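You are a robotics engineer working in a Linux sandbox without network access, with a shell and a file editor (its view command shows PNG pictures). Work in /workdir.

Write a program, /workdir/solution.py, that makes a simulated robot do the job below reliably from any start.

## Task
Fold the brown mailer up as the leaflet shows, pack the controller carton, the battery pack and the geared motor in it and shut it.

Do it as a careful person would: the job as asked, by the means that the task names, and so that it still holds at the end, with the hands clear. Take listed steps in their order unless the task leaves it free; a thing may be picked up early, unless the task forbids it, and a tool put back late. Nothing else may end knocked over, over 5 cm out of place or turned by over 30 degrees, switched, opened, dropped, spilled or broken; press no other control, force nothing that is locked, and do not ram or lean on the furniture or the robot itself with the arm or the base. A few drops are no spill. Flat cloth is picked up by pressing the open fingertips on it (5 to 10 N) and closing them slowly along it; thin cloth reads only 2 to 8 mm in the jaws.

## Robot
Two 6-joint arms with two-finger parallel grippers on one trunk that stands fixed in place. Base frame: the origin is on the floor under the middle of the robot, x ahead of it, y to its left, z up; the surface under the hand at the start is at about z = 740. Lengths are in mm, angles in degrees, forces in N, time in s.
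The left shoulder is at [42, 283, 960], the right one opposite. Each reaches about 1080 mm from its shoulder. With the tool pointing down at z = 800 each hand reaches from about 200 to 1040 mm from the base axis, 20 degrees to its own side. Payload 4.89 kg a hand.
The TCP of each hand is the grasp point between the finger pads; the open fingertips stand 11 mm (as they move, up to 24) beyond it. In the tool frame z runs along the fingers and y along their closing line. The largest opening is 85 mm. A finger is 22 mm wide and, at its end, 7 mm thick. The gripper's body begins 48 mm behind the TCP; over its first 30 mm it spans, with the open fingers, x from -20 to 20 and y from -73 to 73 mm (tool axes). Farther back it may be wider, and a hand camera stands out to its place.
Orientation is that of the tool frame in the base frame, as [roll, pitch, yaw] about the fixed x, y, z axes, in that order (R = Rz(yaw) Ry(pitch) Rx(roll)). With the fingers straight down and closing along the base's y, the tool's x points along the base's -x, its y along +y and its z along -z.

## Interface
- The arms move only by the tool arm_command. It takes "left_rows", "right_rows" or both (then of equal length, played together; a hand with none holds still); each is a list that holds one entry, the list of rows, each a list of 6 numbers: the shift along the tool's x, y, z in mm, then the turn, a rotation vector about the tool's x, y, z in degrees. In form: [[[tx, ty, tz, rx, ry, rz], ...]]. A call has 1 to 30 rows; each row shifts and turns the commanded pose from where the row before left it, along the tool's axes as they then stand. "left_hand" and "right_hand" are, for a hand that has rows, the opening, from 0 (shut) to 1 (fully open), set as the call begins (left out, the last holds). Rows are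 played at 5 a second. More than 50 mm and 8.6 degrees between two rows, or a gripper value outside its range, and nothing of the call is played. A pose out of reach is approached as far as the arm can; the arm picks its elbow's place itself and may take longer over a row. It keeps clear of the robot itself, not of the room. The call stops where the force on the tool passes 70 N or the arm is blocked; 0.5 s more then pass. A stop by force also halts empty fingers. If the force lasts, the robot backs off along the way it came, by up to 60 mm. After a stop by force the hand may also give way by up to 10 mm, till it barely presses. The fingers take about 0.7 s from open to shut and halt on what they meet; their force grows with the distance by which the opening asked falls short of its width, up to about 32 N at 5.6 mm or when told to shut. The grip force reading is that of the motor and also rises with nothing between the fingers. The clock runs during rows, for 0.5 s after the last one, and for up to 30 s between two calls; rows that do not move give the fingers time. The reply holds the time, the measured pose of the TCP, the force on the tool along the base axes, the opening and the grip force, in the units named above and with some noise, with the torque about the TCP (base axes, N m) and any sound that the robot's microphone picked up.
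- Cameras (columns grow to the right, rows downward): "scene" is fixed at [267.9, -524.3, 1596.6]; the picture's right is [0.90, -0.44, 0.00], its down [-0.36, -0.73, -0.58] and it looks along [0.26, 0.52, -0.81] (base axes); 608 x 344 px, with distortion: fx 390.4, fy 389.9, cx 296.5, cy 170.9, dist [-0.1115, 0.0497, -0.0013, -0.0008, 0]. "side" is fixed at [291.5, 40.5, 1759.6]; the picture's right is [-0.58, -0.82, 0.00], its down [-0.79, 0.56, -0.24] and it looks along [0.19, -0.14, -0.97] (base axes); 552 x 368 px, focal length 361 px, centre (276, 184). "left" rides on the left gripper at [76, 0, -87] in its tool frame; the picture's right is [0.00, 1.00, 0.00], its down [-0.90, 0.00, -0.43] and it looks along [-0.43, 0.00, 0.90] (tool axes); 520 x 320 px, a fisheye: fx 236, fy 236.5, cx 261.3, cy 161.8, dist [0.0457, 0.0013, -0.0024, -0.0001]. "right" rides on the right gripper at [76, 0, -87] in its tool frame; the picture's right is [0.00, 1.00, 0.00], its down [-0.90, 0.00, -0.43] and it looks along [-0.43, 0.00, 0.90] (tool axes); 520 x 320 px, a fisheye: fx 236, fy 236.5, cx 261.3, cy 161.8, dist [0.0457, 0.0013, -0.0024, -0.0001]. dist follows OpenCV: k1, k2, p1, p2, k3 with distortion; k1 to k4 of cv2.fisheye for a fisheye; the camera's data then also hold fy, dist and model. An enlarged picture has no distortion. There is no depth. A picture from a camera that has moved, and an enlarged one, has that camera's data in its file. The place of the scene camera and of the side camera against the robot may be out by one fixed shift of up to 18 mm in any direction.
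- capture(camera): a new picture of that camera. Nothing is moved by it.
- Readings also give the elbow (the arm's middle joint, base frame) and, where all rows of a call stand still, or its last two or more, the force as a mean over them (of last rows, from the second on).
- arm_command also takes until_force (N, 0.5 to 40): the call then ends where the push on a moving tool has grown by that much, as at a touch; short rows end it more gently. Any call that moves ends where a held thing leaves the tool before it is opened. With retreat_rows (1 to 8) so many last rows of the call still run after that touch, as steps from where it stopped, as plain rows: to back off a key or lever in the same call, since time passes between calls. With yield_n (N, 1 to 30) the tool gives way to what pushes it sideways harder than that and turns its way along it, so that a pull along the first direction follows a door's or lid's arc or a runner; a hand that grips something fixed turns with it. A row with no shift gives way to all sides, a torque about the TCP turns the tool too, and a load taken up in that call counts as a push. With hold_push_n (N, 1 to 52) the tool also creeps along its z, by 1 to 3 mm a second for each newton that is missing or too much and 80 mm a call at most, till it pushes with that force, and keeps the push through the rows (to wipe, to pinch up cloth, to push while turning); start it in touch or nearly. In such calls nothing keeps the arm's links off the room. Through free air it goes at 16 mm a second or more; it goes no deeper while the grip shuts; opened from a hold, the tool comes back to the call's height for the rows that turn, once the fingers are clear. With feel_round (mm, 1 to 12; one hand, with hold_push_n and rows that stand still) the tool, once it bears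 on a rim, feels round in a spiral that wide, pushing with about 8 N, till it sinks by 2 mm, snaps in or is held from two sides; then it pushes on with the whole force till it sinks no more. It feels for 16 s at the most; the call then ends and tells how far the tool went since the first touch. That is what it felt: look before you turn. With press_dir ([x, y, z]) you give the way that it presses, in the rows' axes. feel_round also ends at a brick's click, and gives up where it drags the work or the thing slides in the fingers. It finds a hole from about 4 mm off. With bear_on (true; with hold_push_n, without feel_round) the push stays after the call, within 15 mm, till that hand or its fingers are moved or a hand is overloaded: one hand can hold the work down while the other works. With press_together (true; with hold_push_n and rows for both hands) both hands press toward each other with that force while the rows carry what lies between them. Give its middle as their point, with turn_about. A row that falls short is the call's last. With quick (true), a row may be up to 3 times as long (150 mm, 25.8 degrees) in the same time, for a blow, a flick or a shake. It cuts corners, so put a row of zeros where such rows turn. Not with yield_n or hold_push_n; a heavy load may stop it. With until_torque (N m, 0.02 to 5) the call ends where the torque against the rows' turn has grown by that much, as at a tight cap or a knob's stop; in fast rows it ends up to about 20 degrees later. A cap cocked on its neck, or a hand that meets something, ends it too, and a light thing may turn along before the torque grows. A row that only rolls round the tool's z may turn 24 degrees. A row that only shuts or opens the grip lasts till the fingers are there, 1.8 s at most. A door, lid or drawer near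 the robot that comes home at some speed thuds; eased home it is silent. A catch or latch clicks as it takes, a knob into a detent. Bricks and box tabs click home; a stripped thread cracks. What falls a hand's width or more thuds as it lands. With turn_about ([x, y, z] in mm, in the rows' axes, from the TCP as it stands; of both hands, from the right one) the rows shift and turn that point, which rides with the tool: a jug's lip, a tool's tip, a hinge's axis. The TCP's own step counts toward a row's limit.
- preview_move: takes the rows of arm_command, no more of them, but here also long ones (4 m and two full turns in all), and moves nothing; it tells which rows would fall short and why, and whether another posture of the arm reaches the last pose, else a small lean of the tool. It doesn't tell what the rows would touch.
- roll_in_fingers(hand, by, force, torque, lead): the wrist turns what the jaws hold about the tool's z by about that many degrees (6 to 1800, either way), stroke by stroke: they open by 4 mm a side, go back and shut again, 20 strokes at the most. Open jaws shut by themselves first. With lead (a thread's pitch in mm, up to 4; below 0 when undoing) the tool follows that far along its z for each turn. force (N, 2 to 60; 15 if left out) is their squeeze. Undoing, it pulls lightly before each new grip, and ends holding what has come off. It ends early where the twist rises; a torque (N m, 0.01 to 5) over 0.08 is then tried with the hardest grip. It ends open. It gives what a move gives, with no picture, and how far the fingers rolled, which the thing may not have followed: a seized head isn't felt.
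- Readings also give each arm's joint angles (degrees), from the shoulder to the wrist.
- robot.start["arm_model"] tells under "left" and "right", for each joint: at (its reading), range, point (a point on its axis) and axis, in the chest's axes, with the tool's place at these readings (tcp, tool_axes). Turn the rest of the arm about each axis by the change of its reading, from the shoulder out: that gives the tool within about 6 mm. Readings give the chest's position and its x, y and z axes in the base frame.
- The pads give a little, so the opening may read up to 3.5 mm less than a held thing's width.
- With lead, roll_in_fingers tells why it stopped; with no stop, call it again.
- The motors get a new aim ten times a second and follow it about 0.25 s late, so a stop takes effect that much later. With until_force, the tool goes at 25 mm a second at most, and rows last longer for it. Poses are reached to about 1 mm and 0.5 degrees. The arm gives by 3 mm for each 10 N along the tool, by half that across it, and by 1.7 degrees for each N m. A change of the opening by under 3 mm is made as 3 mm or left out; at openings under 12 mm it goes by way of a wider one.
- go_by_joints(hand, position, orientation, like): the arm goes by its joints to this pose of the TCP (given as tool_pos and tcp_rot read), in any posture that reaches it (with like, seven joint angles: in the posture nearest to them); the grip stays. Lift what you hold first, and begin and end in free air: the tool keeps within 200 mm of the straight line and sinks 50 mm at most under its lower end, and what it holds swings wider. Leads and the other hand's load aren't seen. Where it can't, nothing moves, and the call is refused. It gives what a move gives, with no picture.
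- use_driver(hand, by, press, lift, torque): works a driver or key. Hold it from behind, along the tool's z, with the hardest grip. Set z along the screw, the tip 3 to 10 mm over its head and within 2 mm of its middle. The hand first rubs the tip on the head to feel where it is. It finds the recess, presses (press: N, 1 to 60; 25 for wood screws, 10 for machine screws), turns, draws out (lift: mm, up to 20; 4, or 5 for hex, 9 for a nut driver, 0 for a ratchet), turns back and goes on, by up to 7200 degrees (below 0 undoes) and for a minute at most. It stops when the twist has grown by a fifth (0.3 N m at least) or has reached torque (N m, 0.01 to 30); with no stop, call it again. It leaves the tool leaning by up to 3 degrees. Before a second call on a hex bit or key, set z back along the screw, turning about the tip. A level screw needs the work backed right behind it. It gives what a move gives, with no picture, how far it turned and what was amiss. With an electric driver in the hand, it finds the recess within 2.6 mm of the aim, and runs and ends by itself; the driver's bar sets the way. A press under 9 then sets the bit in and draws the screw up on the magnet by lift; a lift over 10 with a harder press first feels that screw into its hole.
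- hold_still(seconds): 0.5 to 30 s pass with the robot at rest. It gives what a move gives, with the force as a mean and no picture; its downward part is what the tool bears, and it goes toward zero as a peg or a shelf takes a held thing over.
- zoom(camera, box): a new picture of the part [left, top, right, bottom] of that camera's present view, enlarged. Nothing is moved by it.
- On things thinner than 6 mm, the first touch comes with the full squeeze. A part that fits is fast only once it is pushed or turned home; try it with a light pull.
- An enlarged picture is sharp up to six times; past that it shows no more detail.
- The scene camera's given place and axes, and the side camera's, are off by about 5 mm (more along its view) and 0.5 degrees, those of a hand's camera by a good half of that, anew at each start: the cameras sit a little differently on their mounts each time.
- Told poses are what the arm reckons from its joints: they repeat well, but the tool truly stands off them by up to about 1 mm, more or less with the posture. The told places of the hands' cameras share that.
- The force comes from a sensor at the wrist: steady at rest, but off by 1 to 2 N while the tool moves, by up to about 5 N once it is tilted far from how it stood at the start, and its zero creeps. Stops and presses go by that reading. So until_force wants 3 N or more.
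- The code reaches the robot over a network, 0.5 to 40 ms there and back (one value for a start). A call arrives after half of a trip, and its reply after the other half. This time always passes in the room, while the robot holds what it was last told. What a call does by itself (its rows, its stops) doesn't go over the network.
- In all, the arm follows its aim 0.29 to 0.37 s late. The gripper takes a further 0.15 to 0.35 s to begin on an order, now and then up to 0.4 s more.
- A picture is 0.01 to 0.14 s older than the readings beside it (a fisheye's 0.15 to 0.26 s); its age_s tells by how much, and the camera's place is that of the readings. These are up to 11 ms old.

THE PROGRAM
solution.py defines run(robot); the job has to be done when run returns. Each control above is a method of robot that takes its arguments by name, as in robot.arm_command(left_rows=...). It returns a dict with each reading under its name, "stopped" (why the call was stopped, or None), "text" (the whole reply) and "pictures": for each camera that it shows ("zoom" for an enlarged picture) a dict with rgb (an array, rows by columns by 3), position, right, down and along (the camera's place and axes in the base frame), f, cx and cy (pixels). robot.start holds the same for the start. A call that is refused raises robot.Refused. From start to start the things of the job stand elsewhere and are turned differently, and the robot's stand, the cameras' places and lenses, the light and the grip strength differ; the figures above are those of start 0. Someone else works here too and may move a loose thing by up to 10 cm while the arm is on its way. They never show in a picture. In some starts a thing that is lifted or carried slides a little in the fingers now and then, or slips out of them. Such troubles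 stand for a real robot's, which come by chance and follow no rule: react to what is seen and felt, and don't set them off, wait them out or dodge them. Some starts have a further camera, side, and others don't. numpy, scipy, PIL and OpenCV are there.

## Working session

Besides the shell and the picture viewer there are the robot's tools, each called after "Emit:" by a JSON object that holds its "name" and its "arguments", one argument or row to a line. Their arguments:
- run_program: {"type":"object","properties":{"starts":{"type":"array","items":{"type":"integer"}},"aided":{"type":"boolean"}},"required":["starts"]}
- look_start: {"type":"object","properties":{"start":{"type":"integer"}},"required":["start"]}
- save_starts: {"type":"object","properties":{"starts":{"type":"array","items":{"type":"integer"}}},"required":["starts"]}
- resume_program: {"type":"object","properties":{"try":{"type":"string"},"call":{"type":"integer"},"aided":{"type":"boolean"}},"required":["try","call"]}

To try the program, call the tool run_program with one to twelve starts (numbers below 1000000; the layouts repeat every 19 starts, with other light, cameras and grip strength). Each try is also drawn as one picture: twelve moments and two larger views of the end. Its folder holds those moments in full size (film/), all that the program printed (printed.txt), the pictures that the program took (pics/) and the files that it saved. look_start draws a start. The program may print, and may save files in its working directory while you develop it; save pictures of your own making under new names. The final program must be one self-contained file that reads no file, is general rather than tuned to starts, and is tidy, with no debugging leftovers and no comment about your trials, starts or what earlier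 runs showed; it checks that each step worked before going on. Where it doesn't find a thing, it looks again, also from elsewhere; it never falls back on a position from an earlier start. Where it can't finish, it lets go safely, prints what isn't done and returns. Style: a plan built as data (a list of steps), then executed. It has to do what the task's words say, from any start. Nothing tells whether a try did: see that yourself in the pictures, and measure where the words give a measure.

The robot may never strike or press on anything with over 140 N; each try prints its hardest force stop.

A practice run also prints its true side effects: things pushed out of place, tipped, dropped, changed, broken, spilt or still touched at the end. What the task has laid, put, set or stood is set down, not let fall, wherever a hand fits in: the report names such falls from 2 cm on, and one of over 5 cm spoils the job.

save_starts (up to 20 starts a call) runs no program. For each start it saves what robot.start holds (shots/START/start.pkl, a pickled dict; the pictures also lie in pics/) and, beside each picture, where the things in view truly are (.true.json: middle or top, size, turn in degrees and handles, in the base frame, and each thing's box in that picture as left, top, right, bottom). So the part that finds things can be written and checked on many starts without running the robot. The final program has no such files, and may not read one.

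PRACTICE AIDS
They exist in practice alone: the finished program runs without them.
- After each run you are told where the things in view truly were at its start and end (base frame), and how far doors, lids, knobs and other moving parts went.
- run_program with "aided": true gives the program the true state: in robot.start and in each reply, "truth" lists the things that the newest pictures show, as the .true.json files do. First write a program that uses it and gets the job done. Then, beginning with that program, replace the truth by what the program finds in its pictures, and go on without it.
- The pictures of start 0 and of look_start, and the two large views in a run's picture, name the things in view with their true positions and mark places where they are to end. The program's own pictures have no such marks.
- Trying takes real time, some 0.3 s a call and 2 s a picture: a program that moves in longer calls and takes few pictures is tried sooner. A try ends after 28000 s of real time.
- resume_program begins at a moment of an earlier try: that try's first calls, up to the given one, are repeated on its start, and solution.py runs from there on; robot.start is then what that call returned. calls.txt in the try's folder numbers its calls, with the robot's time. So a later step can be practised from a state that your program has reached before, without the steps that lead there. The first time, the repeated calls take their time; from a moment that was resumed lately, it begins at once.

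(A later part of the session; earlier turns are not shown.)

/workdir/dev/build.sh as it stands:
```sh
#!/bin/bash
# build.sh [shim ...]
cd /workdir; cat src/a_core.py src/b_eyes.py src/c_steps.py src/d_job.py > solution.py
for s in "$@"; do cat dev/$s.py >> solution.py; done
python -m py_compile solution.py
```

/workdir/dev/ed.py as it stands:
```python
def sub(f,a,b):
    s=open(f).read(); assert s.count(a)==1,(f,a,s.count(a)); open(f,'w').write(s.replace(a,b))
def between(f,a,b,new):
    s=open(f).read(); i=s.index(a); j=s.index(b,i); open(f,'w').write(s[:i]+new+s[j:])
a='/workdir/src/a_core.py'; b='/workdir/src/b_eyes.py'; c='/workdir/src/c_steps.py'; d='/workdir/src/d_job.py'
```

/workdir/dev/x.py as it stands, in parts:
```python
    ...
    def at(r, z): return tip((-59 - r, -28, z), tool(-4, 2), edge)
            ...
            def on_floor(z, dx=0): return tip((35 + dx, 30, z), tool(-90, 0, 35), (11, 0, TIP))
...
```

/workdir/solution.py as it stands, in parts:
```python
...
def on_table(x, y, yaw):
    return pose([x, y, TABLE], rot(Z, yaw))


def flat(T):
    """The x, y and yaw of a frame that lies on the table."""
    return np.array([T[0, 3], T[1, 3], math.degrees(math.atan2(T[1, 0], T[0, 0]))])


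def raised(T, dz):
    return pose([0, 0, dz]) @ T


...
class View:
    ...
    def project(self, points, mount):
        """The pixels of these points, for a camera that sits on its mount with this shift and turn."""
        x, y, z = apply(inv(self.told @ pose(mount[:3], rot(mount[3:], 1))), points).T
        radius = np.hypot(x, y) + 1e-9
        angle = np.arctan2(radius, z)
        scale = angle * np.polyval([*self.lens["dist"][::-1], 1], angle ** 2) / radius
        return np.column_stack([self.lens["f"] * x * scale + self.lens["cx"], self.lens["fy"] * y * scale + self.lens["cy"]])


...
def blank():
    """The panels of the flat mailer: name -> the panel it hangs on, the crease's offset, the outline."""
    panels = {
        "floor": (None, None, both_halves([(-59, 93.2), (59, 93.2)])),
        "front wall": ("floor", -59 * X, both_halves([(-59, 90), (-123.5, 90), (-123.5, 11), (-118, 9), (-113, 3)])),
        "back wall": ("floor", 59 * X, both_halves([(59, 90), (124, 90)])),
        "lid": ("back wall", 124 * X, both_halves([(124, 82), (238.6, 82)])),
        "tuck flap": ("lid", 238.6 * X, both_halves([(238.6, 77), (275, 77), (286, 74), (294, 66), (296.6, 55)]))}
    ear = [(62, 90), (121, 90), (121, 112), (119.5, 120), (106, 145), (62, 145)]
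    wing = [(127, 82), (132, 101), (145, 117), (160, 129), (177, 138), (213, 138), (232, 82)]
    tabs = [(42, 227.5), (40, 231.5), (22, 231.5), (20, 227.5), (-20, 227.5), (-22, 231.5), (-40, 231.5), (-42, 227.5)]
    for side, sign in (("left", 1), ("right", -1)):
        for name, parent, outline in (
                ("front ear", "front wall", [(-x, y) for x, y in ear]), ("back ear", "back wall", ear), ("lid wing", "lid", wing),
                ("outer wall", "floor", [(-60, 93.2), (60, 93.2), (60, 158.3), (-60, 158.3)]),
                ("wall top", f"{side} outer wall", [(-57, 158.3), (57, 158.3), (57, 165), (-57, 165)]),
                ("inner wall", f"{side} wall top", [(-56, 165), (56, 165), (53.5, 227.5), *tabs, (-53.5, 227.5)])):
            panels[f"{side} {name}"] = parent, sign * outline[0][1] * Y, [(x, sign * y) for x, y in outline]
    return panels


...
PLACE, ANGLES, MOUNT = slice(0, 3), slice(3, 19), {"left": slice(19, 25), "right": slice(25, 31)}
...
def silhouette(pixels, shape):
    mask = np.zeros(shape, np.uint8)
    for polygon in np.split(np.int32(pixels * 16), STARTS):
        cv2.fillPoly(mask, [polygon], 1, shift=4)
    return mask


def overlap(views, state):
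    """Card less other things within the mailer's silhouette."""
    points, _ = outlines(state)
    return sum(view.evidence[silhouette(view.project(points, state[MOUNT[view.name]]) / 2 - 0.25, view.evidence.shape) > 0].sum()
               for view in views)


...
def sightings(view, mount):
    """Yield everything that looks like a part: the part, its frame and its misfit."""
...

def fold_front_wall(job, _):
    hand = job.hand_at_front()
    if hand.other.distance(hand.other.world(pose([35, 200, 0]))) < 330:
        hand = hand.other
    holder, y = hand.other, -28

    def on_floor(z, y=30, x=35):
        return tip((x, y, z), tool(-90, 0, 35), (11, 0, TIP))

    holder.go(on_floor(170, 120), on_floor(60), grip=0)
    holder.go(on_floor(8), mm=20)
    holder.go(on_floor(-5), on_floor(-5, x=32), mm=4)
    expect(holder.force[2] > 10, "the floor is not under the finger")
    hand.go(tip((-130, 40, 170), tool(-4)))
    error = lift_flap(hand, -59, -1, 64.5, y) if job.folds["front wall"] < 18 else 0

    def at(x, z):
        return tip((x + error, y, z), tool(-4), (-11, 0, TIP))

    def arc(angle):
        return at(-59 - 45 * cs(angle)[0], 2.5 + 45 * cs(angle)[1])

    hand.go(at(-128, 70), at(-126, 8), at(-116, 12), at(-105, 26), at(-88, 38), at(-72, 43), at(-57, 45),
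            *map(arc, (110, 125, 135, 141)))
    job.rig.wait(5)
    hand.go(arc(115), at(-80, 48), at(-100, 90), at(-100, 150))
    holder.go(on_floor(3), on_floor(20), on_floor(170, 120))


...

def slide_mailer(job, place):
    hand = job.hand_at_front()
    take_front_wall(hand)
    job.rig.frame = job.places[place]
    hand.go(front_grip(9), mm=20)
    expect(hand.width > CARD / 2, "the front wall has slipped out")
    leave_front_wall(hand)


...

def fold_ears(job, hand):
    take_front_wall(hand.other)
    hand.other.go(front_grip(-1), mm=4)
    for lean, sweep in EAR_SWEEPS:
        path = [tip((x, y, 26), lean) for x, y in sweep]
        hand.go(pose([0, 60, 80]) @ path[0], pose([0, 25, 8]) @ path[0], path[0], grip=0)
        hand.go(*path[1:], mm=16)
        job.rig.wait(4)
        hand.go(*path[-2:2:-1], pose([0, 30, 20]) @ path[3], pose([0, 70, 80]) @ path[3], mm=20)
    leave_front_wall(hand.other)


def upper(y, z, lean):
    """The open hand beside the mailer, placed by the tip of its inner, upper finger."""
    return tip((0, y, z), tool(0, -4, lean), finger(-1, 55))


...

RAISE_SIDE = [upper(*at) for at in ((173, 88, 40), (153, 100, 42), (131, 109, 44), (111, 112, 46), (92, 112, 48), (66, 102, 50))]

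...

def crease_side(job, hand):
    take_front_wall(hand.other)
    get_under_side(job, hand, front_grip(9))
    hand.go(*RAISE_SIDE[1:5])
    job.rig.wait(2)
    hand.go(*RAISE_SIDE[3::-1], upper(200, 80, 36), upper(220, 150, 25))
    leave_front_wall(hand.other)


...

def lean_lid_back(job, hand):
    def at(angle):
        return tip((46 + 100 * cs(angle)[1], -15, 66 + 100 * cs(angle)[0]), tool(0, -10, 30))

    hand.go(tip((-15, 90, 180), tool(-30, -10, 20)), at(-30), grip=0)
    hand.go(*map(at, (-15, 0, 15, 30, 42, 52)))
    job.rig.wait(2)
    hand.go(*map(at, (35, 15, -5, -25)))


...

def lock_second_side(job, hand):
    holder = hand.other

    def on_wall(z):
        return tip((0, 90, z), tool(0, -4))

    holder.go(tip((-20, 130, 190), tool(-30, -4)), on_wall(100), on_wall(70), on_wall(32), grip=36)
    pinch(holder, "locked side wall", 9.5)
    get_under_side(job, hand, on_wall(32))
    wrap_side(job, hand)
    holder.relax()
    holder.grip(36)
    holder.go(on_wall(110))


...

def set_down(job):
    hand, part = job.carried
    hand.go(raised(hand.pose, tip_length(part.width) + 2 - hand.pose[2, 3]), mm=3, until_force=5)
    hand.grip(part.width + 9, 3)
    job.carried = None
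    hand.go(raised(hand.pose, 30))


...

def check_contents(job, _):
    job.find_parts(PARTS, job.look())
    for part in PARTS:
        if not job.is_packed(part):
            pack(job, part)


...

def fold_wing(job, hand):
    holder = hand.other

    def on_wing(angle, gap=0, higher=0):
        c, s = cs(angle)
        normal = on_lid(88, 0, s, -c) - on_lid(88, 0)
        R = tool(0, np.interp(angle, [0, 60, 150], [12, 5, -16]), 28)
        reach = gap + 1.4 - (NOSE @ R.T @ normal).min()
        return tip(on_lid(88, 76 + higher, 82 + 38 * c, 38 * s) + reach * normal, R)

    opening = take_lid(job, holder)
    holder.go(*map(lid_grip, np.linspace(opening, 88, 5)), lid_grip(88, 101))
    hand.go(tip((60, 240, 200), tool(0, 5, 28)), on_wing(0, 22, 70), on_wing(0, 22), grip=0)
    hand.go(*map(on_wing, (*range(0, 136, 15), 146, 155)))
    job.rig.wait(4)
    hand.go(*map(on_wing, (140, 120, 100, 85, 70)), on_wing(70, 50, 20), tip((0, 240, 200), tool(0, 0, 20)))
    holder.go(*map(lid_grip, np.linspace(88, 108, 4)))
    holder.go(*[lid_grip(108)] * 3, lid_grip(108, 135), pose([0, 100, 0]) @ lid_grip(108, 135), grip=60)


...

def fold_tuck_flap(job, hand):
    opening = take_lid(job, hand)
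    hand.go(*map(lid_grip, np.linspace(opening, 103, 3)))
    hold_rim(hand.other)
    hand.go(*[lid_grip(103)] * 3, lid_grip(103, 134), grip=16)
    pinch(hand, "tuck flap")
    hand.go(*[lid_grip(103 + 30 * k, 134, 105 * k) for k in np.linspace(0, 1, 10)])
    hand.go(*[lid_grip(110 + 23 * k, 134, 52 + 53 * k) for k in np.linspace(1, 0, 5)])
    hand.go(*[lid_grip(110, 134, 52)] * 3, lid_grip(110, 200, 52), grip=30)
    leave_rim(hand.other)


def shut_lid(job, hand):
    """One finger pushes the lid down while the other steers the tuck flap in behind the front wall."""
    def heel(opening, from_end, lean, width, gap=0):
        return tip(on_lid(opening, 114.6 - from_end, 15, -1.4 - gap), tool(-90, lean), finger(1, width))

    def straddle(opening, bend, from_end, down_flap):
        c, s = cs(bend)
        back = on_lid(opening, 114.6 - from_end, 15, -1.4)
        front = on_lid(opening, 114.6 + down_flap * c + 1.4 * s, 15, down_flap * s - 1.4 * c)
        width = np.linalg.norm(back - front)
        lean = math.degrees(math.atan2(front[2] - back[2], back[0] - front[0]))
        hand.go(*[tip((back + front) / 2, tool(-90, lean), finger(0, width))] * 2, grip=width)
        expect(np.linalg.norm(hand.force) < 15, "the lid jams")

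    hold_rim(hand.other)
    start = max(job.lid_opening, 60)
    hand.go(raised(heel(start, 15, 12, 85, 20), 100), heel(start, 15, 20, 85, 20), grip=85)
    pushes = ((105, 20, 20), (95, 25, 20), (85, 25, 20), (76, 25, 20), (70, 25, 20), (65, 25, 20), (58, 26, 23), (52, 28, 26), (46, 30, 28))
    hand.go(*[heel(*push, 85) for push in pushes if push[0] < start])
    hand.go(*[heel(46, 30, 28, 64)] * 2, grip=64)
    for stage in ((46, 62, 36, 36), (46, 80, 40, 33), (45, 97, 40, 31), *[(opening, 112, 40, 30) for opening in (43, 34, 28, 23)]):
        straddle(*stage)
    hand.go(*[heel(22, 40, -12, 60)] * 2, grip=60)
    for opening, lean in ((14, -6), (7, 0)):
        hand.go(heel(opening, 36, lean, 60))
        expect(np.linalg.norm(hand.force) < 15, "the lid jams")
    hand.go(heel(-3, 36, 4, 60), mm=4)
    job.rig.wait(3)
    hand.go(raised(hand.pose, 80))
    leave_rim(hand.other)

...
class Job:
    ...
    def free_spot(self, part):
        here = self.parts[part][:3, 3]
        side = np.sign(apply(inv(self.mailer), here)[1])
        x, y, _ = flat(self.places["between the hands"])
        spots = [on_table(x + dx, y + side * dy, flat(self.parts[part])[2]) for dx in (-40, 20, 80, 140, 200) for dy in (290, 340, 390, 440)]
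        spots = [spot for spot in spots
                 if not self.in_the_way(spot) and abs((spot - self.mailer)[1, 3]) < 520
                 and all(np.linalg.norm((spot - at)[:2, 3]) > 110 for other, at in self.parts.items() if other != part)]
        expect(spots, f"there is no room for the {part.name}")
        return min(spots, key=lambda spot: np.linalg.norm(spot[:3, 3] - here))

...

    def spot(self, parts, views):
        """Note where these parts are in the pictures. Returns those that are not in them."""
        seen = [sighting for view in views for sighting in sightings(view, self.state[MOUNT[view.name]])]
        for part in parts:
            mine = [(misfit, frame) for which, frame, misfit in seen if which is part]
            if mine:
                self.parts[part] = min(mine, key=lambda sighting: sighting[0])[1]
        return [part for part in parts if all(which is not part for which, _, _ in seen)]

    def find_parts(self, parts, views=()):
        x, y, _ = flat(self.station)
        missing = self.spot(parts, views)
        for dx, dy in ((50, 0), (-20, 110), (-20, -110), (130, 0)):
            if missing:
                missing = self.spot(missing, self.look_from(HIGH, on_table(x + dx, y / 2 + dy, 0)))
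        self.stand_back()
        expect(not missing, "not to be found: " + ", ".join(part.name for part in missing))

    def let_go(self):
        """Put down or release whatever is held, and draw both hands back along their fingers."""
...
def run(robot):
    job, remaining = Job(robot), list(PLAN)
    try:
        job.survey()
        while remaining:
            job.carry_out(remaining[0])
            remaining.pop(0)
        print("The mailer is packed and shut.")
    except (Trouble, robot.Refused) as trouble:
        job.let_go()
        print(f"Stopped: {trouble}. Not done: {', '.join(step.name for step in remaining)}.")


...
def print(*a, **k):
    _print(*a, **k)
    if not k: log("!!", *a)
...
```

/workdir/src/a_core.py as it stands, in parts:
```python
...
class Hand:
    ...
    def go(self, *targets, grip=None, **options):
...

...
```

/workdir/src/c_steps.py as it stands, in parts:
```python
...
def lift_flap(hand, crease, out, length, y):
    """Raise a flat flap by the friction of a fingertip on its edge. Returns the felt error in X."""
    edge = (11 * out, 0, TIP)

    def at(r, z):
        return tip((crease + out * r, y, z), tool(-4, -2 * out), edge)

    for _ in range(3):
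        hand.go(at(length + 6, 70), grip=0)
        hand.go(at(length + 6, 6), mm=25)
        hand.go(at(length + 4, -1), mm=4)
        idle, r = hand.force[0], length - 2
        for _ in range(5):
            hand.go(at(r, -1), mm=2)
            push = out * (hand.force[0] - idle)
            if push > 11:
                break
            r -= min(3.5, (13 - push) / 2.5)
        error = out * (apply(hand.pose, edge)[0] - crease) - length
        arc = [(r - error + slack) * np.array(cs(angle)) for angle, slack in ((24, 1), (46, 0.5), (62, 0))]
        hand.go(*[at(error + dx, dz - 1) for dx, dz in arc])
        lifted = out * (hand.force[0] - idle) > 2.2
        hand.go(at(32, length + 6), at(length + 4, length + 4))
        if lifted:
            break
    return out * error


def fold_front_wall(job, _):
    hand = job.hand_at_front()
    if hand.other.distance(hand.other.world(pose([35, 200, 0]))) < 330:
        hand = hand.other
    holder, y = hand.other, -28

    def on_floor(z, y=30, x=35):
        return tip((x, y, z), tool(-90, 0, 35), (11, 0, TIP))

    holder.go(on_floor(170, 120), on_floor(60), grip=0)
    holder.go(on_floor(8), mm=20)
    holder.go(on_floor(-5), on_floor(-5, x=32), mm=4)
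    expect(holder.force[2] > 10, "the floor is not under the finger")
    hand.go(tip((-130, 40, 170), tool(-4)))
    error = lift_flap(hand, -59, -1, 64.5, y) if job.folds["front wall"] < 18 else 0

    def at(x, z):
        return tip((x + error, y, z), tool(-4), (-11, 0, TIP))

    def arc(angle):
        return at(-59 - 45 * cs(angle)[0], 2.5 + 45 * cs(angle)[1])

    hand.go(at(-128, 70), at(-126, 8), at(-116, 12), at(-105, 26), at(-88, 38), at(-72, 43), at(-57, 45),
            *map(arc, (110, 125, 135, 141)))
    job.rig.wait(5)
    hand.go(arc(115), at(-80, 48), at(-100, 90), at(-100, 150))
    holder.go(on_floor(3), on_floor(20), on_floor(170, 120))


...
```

Emit:
{"name": "run_program", "arguments": {
  "starts": [34],
  "aided": true
}}

```text
start 34: the program ran to its end; ended at 505 s after 310 calls; force stops 0; side effects: none; picture: runs/068_start34/film.png
truly, at the start (base frame, mm): brown mailer middle [401.0, -99.0, 741.0], turned -88.0 degrees; controller carton middle [532.0, -337.0, 749.0], turned 23.0 degrees; brown mailer inside top [405.0, -99.0, 743.0], turned -88.0 degrees; battery pack middle [644.0, 273.0, 749.0], turned 14.0 degrees; geared motor middle [453.0, 297.0, 749.0], turned 12.0 degrees; brown mailer right back ear middle [496.0, -212.0, 741.0], turned to 0.0 degrees (shut 90.0, open 0.0); brown mailer right lid wing middle [587.0, -198.0, 741.0], turned to 0.0 degrees (shut 90.0, open 0.0); brown mailer back wall middle [493.0, -95.0, 741.0], turned to -0.0 degrees (shut 90.0, open 0.0); brown mailer lid middle [583.0, -92.0, 741.0], turned to -0.0 degrees (shut 90.0, open 0.0); brown mailer right outer wall middle [406.0, -225.0, 741.0], turned to -0.0 degrees (shut 90.0, open 0.0); brown mailer right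 wall top middle [407.0, -260.0, 741.0], turned to 0.0 degrees (shut 90.0, open 0.0); brown mailer right inner wall middle [409.0, -296.0, 741.0], turned to 0.0 degrees (shut 90.0, open 0.0); brown mailer tuck flap middle [669.0, -89.0, 741.0], turned to -0.0 degrees (shut 90.0, open 0.0); brown mailer left inner wall middle [394.0, 98.0, 741.0], turned to 0.0 degrees (shut 90.0, open 0.0); brown mailer left lid wing middle [579.0, 14.0, 741.0], turned to 0.0 degrees (shut 90.0, open 0.0); brown mailer left back ear middle [487.0, 21.0, 741.0], turned to 0.0 degrees (shut 90.0, open 0.0)
truly, at the end (base frame, mm): brown mailer middle [405.0, -99.0, 741.0], turned -94.0 degrees; controller carton middle [532.0, -337.0, 749.0], turned 23.0 degrees; brown mailer inside top [409.0, -99.0, 743.0], turned -94.0 degrees; battery pack middle [644.0, 273.0, 749.0], turned 14.0 degrees; geared motor middle [453.0, 297.0, 749.0], turned 12.0 degrees; brown mailer front wall middle [314.0, -93.0, 742.0], turned to 0.5 degrees (shut 90.0, open 0.0); brown mailer back wall middle [496.0, -105.0, 741.0], turned to 0.0 degrees (shut 90.0, open 0.0); brown mailer right front ear middle [308.0, -209.0, 742.0], turned to 0.0 degrees (shut 90.0, open 0.0); brown mailer right outer wall middle [397.0, -225.0, 742.0], turned to 0.1 degrees (shut 90.0, open 0.0); brown mailer right back ear middle [488.0, -221.0, 742.0], turned to 0.1 degrees (shut 90.0, open 0.0); brown mailer right wall top middle [395.0, -261.0, 742.0], turned to -0.0 degrees (shut 90.0, open 0.0); brown mailer left front ear middle [322.0, 23.0, 742.0], turned to 0.0 degrees (shut 90.0, open 0.0); brown mailer lid middle [586.0, -110.0, 742.0], turned to 0.0 degrees (shut 90.0, open 0.0); brown mailer left back ear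 middle [502.0, 11.0, 742.0], turned to 0.0 degrees (shut 90.0, open 0.0); brown mailer right lid wing middle [580.0, -216.0, 742.0], turned to 0.0 degrees (shut 90.0, open 0.0); brown mailer left outer wall middle [413.0, 27.0, 741.0], turned to -0.0 degrees (shut 90.0, open 0.0)
truly, parts that move: brown mailer right back ear turns from 90 (shut) to 0 (open) degrees: 0 at the start, 0 to 0.1 on the way, 0.1 at the end; brown mailer right lid wing turns from 90 (shut) to 0 (open) degrees: 0 at the start, 0 to 0 on the way, 0 at the end; brown mailer back wall turns from 90 (shut) to 0 (open) degrees: -0 at the start, -0 to 0.1 on the way, 0 at the end; brown mailer lid turns from 90 (shut) to 0 (open) degrees: -0 at the start, -0.1 to -0 on the way, 0 at the end; brown mailer right outer wall turns from 90 (shut) to 0 (open) degrees: -0 at the start, -0 to 0.8 on the way, 0.1 at the end; brown mailer right wall top turns from 90 (shut) to 0 (open) degrees: 0 at the start, -0.1 to 0 on the way, -0 at the end; brown mailer right inner wall turns from 90 (shut) to 0 (open) degrees: 0 at the start, -0.1 to 0 on the way, -0 at the end; brown mailer tuck flap turns from 90 (shut) to 0 (open) degrees: -0 at the start, -0 to -0 on the way, -0 at the end
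P 12/11/0:5 12/9/1:6 12/10/1:6 14/12/0:5 12/10/2:6 15/9/1:5 12/10/0:6 12/11/0:6
Q 14/14/0:6 12/12/0:6 14/15/0:6 14/13/0:6 14/14/1:6 12/12/0:6 12/15/0:6 14/13/1:6
R 14/12/0:5 14/13/0:6 20/18/0:4 12/11/1:5 11/10/0:6 15/12/1:6 14/13/0:6 14/10/0:6
S 13/12/1:6 13/13/0:6 13/6/3:6 14/9/2:4 14/11/3:5 14/8/3:6 12/10/2:6 13/12/1:6
T 11/7/3:6 11/11/1:6 13/6/2:5 9/7/9:5 10/6/10:6 7/5/13:5 8/5/9:6 11/8/0:5
```

```bash
cd /workdir/dev && python - <<'E'
from ed import *
sub(c,'''        hand.go(*[at(error + dx, dz - 1) for dx, dz in arc])
''','''        hand.go(at(r - 0.4, 7), mm=1.5)
        hand.go(*[at(error + dx, dz - 1) for dx, dz in arc])
''')
sub(c,'''    holder.go(on_floor(-5), on_floor(-5, x=32), mm=4)
''','''    depth = -6 if job.attempt % 2 else -14
    holder.go(on_floor(depth), on_floor(depth, x=32), mm=4)
''')
E
cd ..; dev/build.sh shim_log shim_eyes; awk '/^== press the left/,/^== lock the right/' runs/067_start36/log.txt | cut -c1-150; awk '/^== pack the battery/,/^== pack the geared/' runs/067_start48/log.txt | cut -c1-150 | head -12;  awk '/^== pack the battery/,/^== pack the geared/' runs/067_start32/log.txt | cut -c1-150 | grep "part\|!!"; grep "part\|!!" runs/067_start3[36]/log.txt | cut -c1-150 | grep -B1 -A2 "!! clear"
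```

```text
== press the left tabs home
394 press_tabs_home:677 L(-19,131,190) w0.0 | 
396 press_tabs_home:682 L(1,88,75) w0.0 | 
398 press_tabs_home:683 L(1,87,67) e1,-1,11 F-5,-0,28 w0.0 | liw=86 lwt=94 rfe=86
399 press_tabs_home:685 L(0,88,100) w0.0 | 
402 stand_back:1069 L(-5,160,310) w0.0 R(6,161,311) w0.0 | 
   seen [445.   21.1  -2. ] bw=87 fw=89 lbe=87 lfe=87 liw=86 low=89 lwt=93 l=-26 rbe=87 rfe=86 row=5 ERR [1.  0.1 0. ] 
== lock the right side wall
== pack the battery pack
482 approach:784 L(205,321,135) w85.2 | 
   part battery pack [208. 321.  60.] ERR [-1.  1.  0.] 749.0 0
484 pick:798 L(209,322,38) w67.3 | 
486 pick:799 L(209,322,11) w67.3 | 
489 pick:801 L(209,322,4) w0.0 | 
490 let_go:1138 L(210,323,4) w0.0 | 
491 let_go:1144 L(211,324,73) w0.0 | 
494 let_go:1145 L(210,324,269) w85.2 | 
500 stand_back:1069 L(5,165,322) w85.2 R(-5,165,322) w84.9 | 
502 stand_back:1069 L(5,160,309) w0.0 R(-5,160,310) w0.0 | 
   seen [444.4  75.2   1.4] bw=89 fw=90 lbe=87 lfe=87 liw=86 low=90 lwt=93 l=-25 rbe=87 rfe=87 riw=86 row=90 rwt=93 ERR [0.5 0.2 0.4] 
   part battery pack [ 15. 378.  83.] ERR [-2.  1.  0.] 749.0 0
!! pack the battery pack: the battery pack is not in the jaws
   part battery pack [-41. 338.  81.] ERR [-0. -1.  1.] 749.0 0
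   part battery pack [-44. 337.  81.] ERR [-2.  1.  1.] 749.0 0
   part battery pack [10. 53.  1.] ERR [ 2. -1.  0.] 752.0 0
runs/067_start33/log.txt:   part controller carton [ 293. -146.  -55.] ERR [1. 1. 0.] 749.0 0
runs/067_start33/log.txt:!! clear the way: the controller carton is not in the jaws
runs/067_start33/log.txt:   part controller carton [ 296. -188.  -53.] ERR [2. 1. 2.] 749.0 0
runs/067_start33/log.txt:   part controller carton [ 295. -187.  -55.] ERR [0. 0. 0.] 749.0 0
--
runs/067_start36/log.txt:   part battery pack [112. 199.  -2.] ERR [ 0.  1. -0.] 749.0 0
runs/067_start36/log.txt:!! clear the way: the battery pack is not in the jaws
runs/067_start36/log.txt:   part battery pack [166. 202.  -1.] ERR [-2. -0. -0.] 749.0 0
runs/067_start36/log.txt:   part battery pack [168. 203.   0.] ERR [0. 0. 0.] 749.0 0
```

```bash
cd /workdir/dev && python - <<'E'
from ed import *
between(d,'    def spot(','    def find_parts','''    def spot(self, parts, views):
        """Note where these parts are in the pictures. Returns those that are not in them."""
        def doubt(sighting):
            part, frame, misfit = sighting
            return misfit + min(0.5, np.linalg.norm((frame - self.parts.get(part, frame))[:2, 3]) / 600)

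        seen = [sighting for view in views for sighting in sightings(view, self.state[MOUNT[view.name]])]
        best = {part: frame for part, frame, _ in sorted(seen, key=doubt, reverse=True) if part in parts}
        self.parts.update(best)
        return [part for part in parts if part not in best]

''')
between(c,'    start = max(job.lid_opening, 60)','    hand.go(*[heel(22, 40','''    start = max(job.lid_opening, 60)
    hand.go(raised(heel(start, 15, 12, 85, 20), 100), heel(start, 15, 20, 85, 20), grip=85)
    if job.lid_opening > 22:
        hand.go(*[heel(*push, 85) for push in LID_PUSHES if push[0] < start])
        hand.go(*[heel(46, 30, 28, 64)] * 2, grip=64)
        for stage in FLAP_STEERS:
            straddle(*stage)
''')
sub(c,'''def shut_lid(job, hand):''','''LID_PUSHES = [*((opening, 20 if opening > 100 else 25, 20) for opening in (105, 95, 85, 76, 70, 65)),
              (58, 26, 23), (52, 28, 26), (46, 30, 28)]
FLAP_STEERS = [(46, 62, 36, 36), (46, 80, 40, 33), (45, 97, 40, 31), *((opening, 112, 40, 30) for opening in (43, 34, 28, 23))]


def shut_lid(job, hand):''')
sub(c,'''LID_PUSHES = [*((opening, 20 if opening > 100 else 25, 20) for opening in (105, 95, 85, 76, 70, 65)),
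              (58, 26, 23), (52, 28, 26), (46, 30, 28)]''','''LID_PUSHES = [(105, 20, 20), *((opening, 25, 20) for opening in (95, 85, 76, 70, 65)), (58, 26, 23), (52, 28, 26), (46, 30, 28)]''')
# docstrings
def doc(name,text):
    s=open(c).read(); i=s.index('def '+name+'('); j=s.index('\n',i)+1
    assert not s[j:].lstrip().startswith('"""'),name
    open(c,'w').write(s[:j]+'    """'+text+'"""\n'+s[j:])
doc('fold_front_wall','One hand holds the floor down; the other lifts the wall and bends it past upright, as it springs back.')
doc('slide_mailer','Take the mailer by its front wall and slide it to one of the chosen places.')
doc('fold_ears','Sweep the back ear and the front ear of one side in, while the other hand holds the front wall.')
doc('crease_side','Stand a side flap up once, so that it stays off the table when it has sprung back.')
doc('lean_lid_back','Bend the lid back, out of the way of the hands.')
doc('lock_second_side','The other hand holds the mailer by its locked side while this side is wrapped.')
doc('fold_wing','The other hand holds the lid upright while this one bends the wing in.')
doc('fold_tuck_flap','Pinch the flap and bend it over, while the other hand holds the mailer down by its rim.')
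doc('set_down','Lower the carried part until it touches, and let go of it.')
doc('check_contents','Look into the mailer, and fetch whatever is not in it.')
sub(d,'''    except (Trouble, robot.Refused) as trouble:
        job.let_go()
        print(f"Stopped''','''    except Exception as trouble:
        job.let_go()
        print(f"Stopped''')
E
cd ..; dev/build.sh; python -m pyflakes solution.py 2>&1 | head; awk 'length>128{print FILENAME": "FNR": "length}' src/*.py; ls pics | head -80 | tr '\n' ' '
```

```text
python3.13: No module named pyflakes
src/b_eyes.py: 61: 130
src/b_eyes.py: 108: 129
src/c_steps.py: 161: 129
src/d_job.py: 60: 141
blank.png geo.png leaf.png ortho.png sheet.png side_a.png side_b.png t.png 
```

View /workdir/pics/leaf.png

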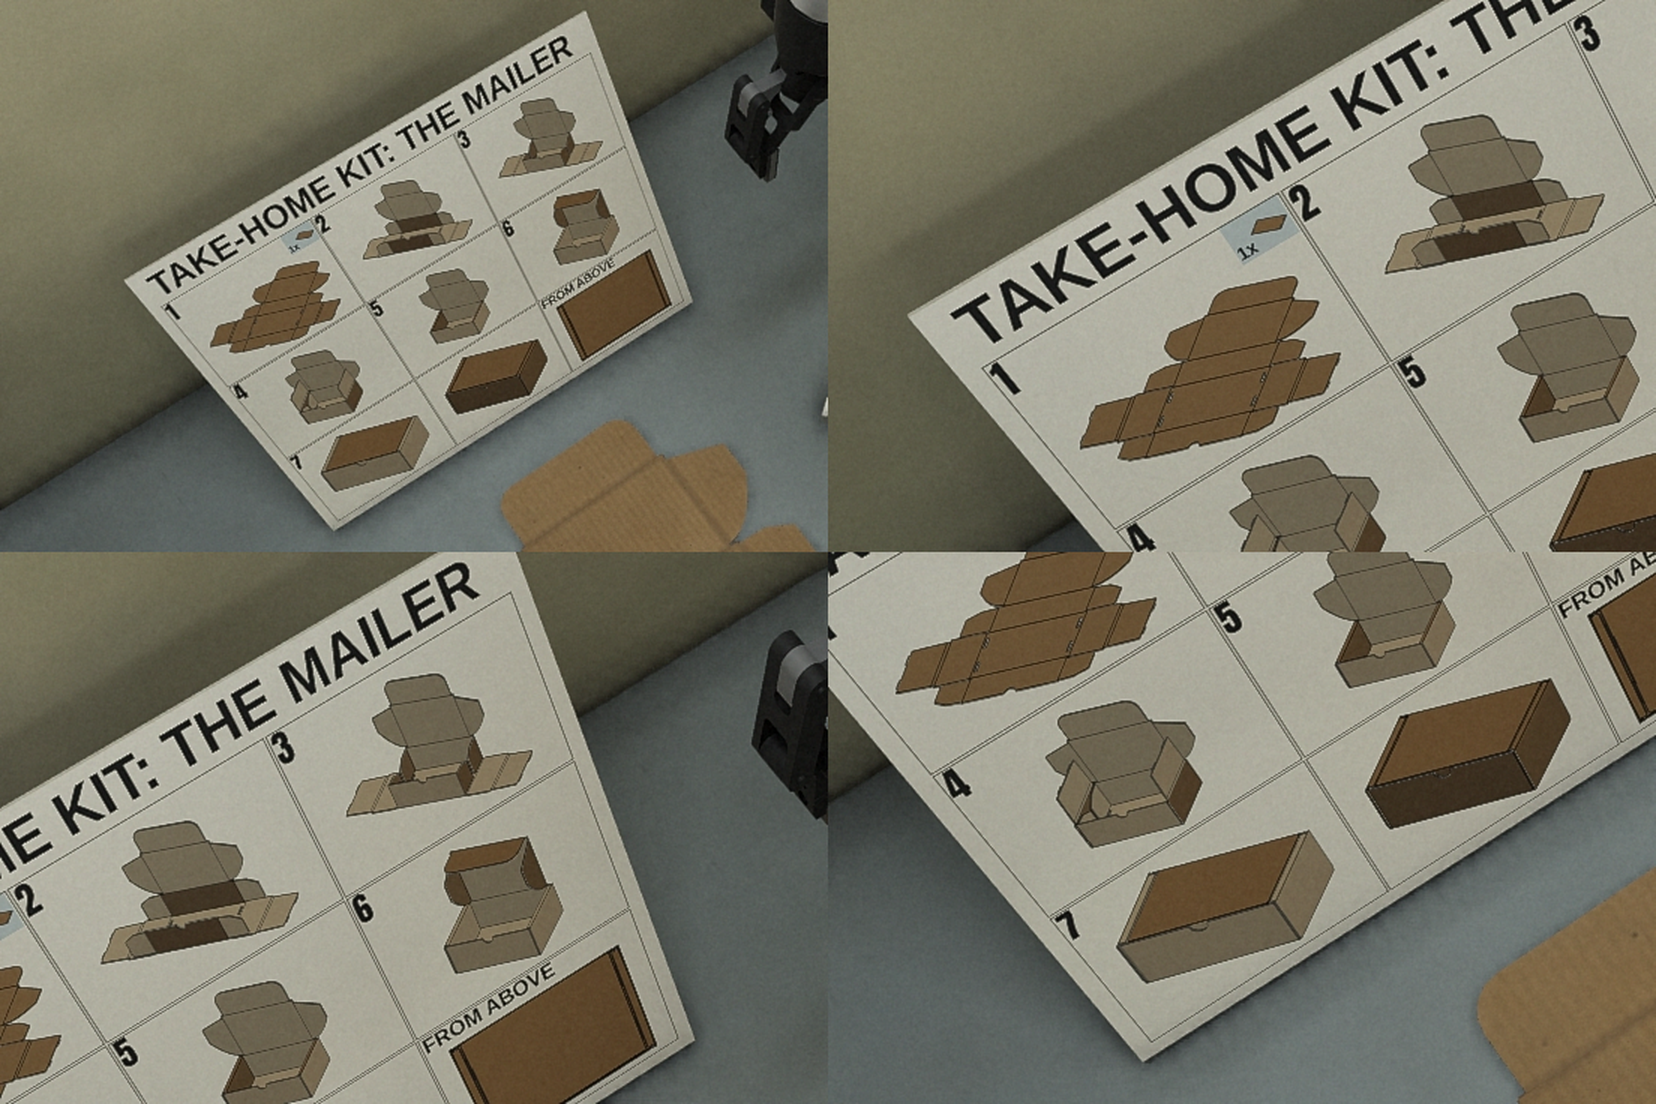

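```bash
cd /workdir && python - <<'E'
import ast,collections
t=ast.parse(open('solution.py').read())
loads=collections.Counter(n.id for n in ast.walk(t) if isinstance(n,ast.Name) and isinstance(n.ctx,ast.Load))
loads.update(n.attr for n in ast.walk(t) if isinstance(n,ast.Attribute) and isinstance(n.ctx,ast.Load))
for n in ast.walk(t):
    if isinstance(n,(ast.FunctionDef,ast.ClassDef)) and not loads[n.name] and not n.name.startswith('__'): print('def',n.name)
    if isinstance(n,ast.Attribute) and isinstance(n.ctx,ast.Store) and not loads[n.attr]: print('attr',n.attr)
    if isinstance(n,ast.FunctionDef):
        l={x.id for x in ast.walk(n) if isinstance(x,ast.Name) and isinstance(x.ctx,ast.Load)}
        s={x.id for x in ast.walk(n) if isinstance(x,ast.Name) and isinstance(x.ctx,ast.Store)}|{a.arg for a in n.args.args}
        u=s-l-{'_','self'}
        if u: print(n.name,u)
for n in t.body:
    if isinstance(n,ast.Assign):
        for x in ast.walk(n.targets[0]):
            if isinstance(x,ast.Name) and not loads[x.id]: print('const',x.id)
E
```

```text
def run
```

```bash
cd /workdir/dev && python - <<'E'
from ed import *
sub(b,'''        return np.column_stack([self.lens["f"] * x * scale + self.lens["cx"], self.lens["fy"] * y * scale + self.lens["cy"]])
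''','''        return np.column_stack([self.lens["f"] * x * scale + self.lens["cx"], self.lens["fy"] * y * scale + self.lens["cy"]])
''')
sub(b,'''                ("front ear", "front wall", [(-x, y) for x, y in ear]), ("back ear", "back wall", ear), ("lid wing", "lid", wing),
''','''                ("front ear", "front wall", [(-x, y) for x, y in ear]),
                ("back ear", "back wall", ear),
                ("lid wing", "lid", wing),
''')
sub(b,'''    return sum(view.evidence[silhouette(view.project(points, state[MOUNT[view.name]]) / 2 - 0.25, view.evidence.shape) > 0].sum()
               for view in views)
''','''    masks = [silhouette(view.project(points, state[MOUNT[view.name]]) / 2 - 0.25, view.evidence.shape) for view in views]
    return sum(view.evidence[mask > 0].sum() for view, mask in zip(views, masks))
''')
sub(c,'''RAISE_SIDE = [upper(*at) for at in ((173, 88, 40), (153, 100, 42), (131, 109, 44), (111, 112, 46), (92, 112, 48), (66, 102, 50))]''','''RAISE_SIDE = [upper(173, 88, 40), upper(153, 100, 42), upper(131, 109, 44),
              upper(111, 112, 46), upper(92, 112, 48), upper(66, 102, 50)]''')
sub(d,'''        spots = [on_table(x + dx, y + side * dy, flat(self.parts[part])[2]) for dx in (-40, 20, 80, 140, 200) for dy in (290, 340, 390, 440)]
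''','''        spots = [on_table(x + dx, y + side * dy, flat(self.parts[part])[2])
                 for dx in (-40, 20, 80, 140, 200) for dy in (290, 340, 390, 440)]
''')
E
cd ..; dev/build.sh; wc solution.py; tail -3 solution.py
```

```text
 1244  6760 54103 solution.py
    except Exception as trouble:
        job.let_go()
        print(f"Stopped: {trouble}. Not done: {', '.join(step.name for step in remaining)}.")
```

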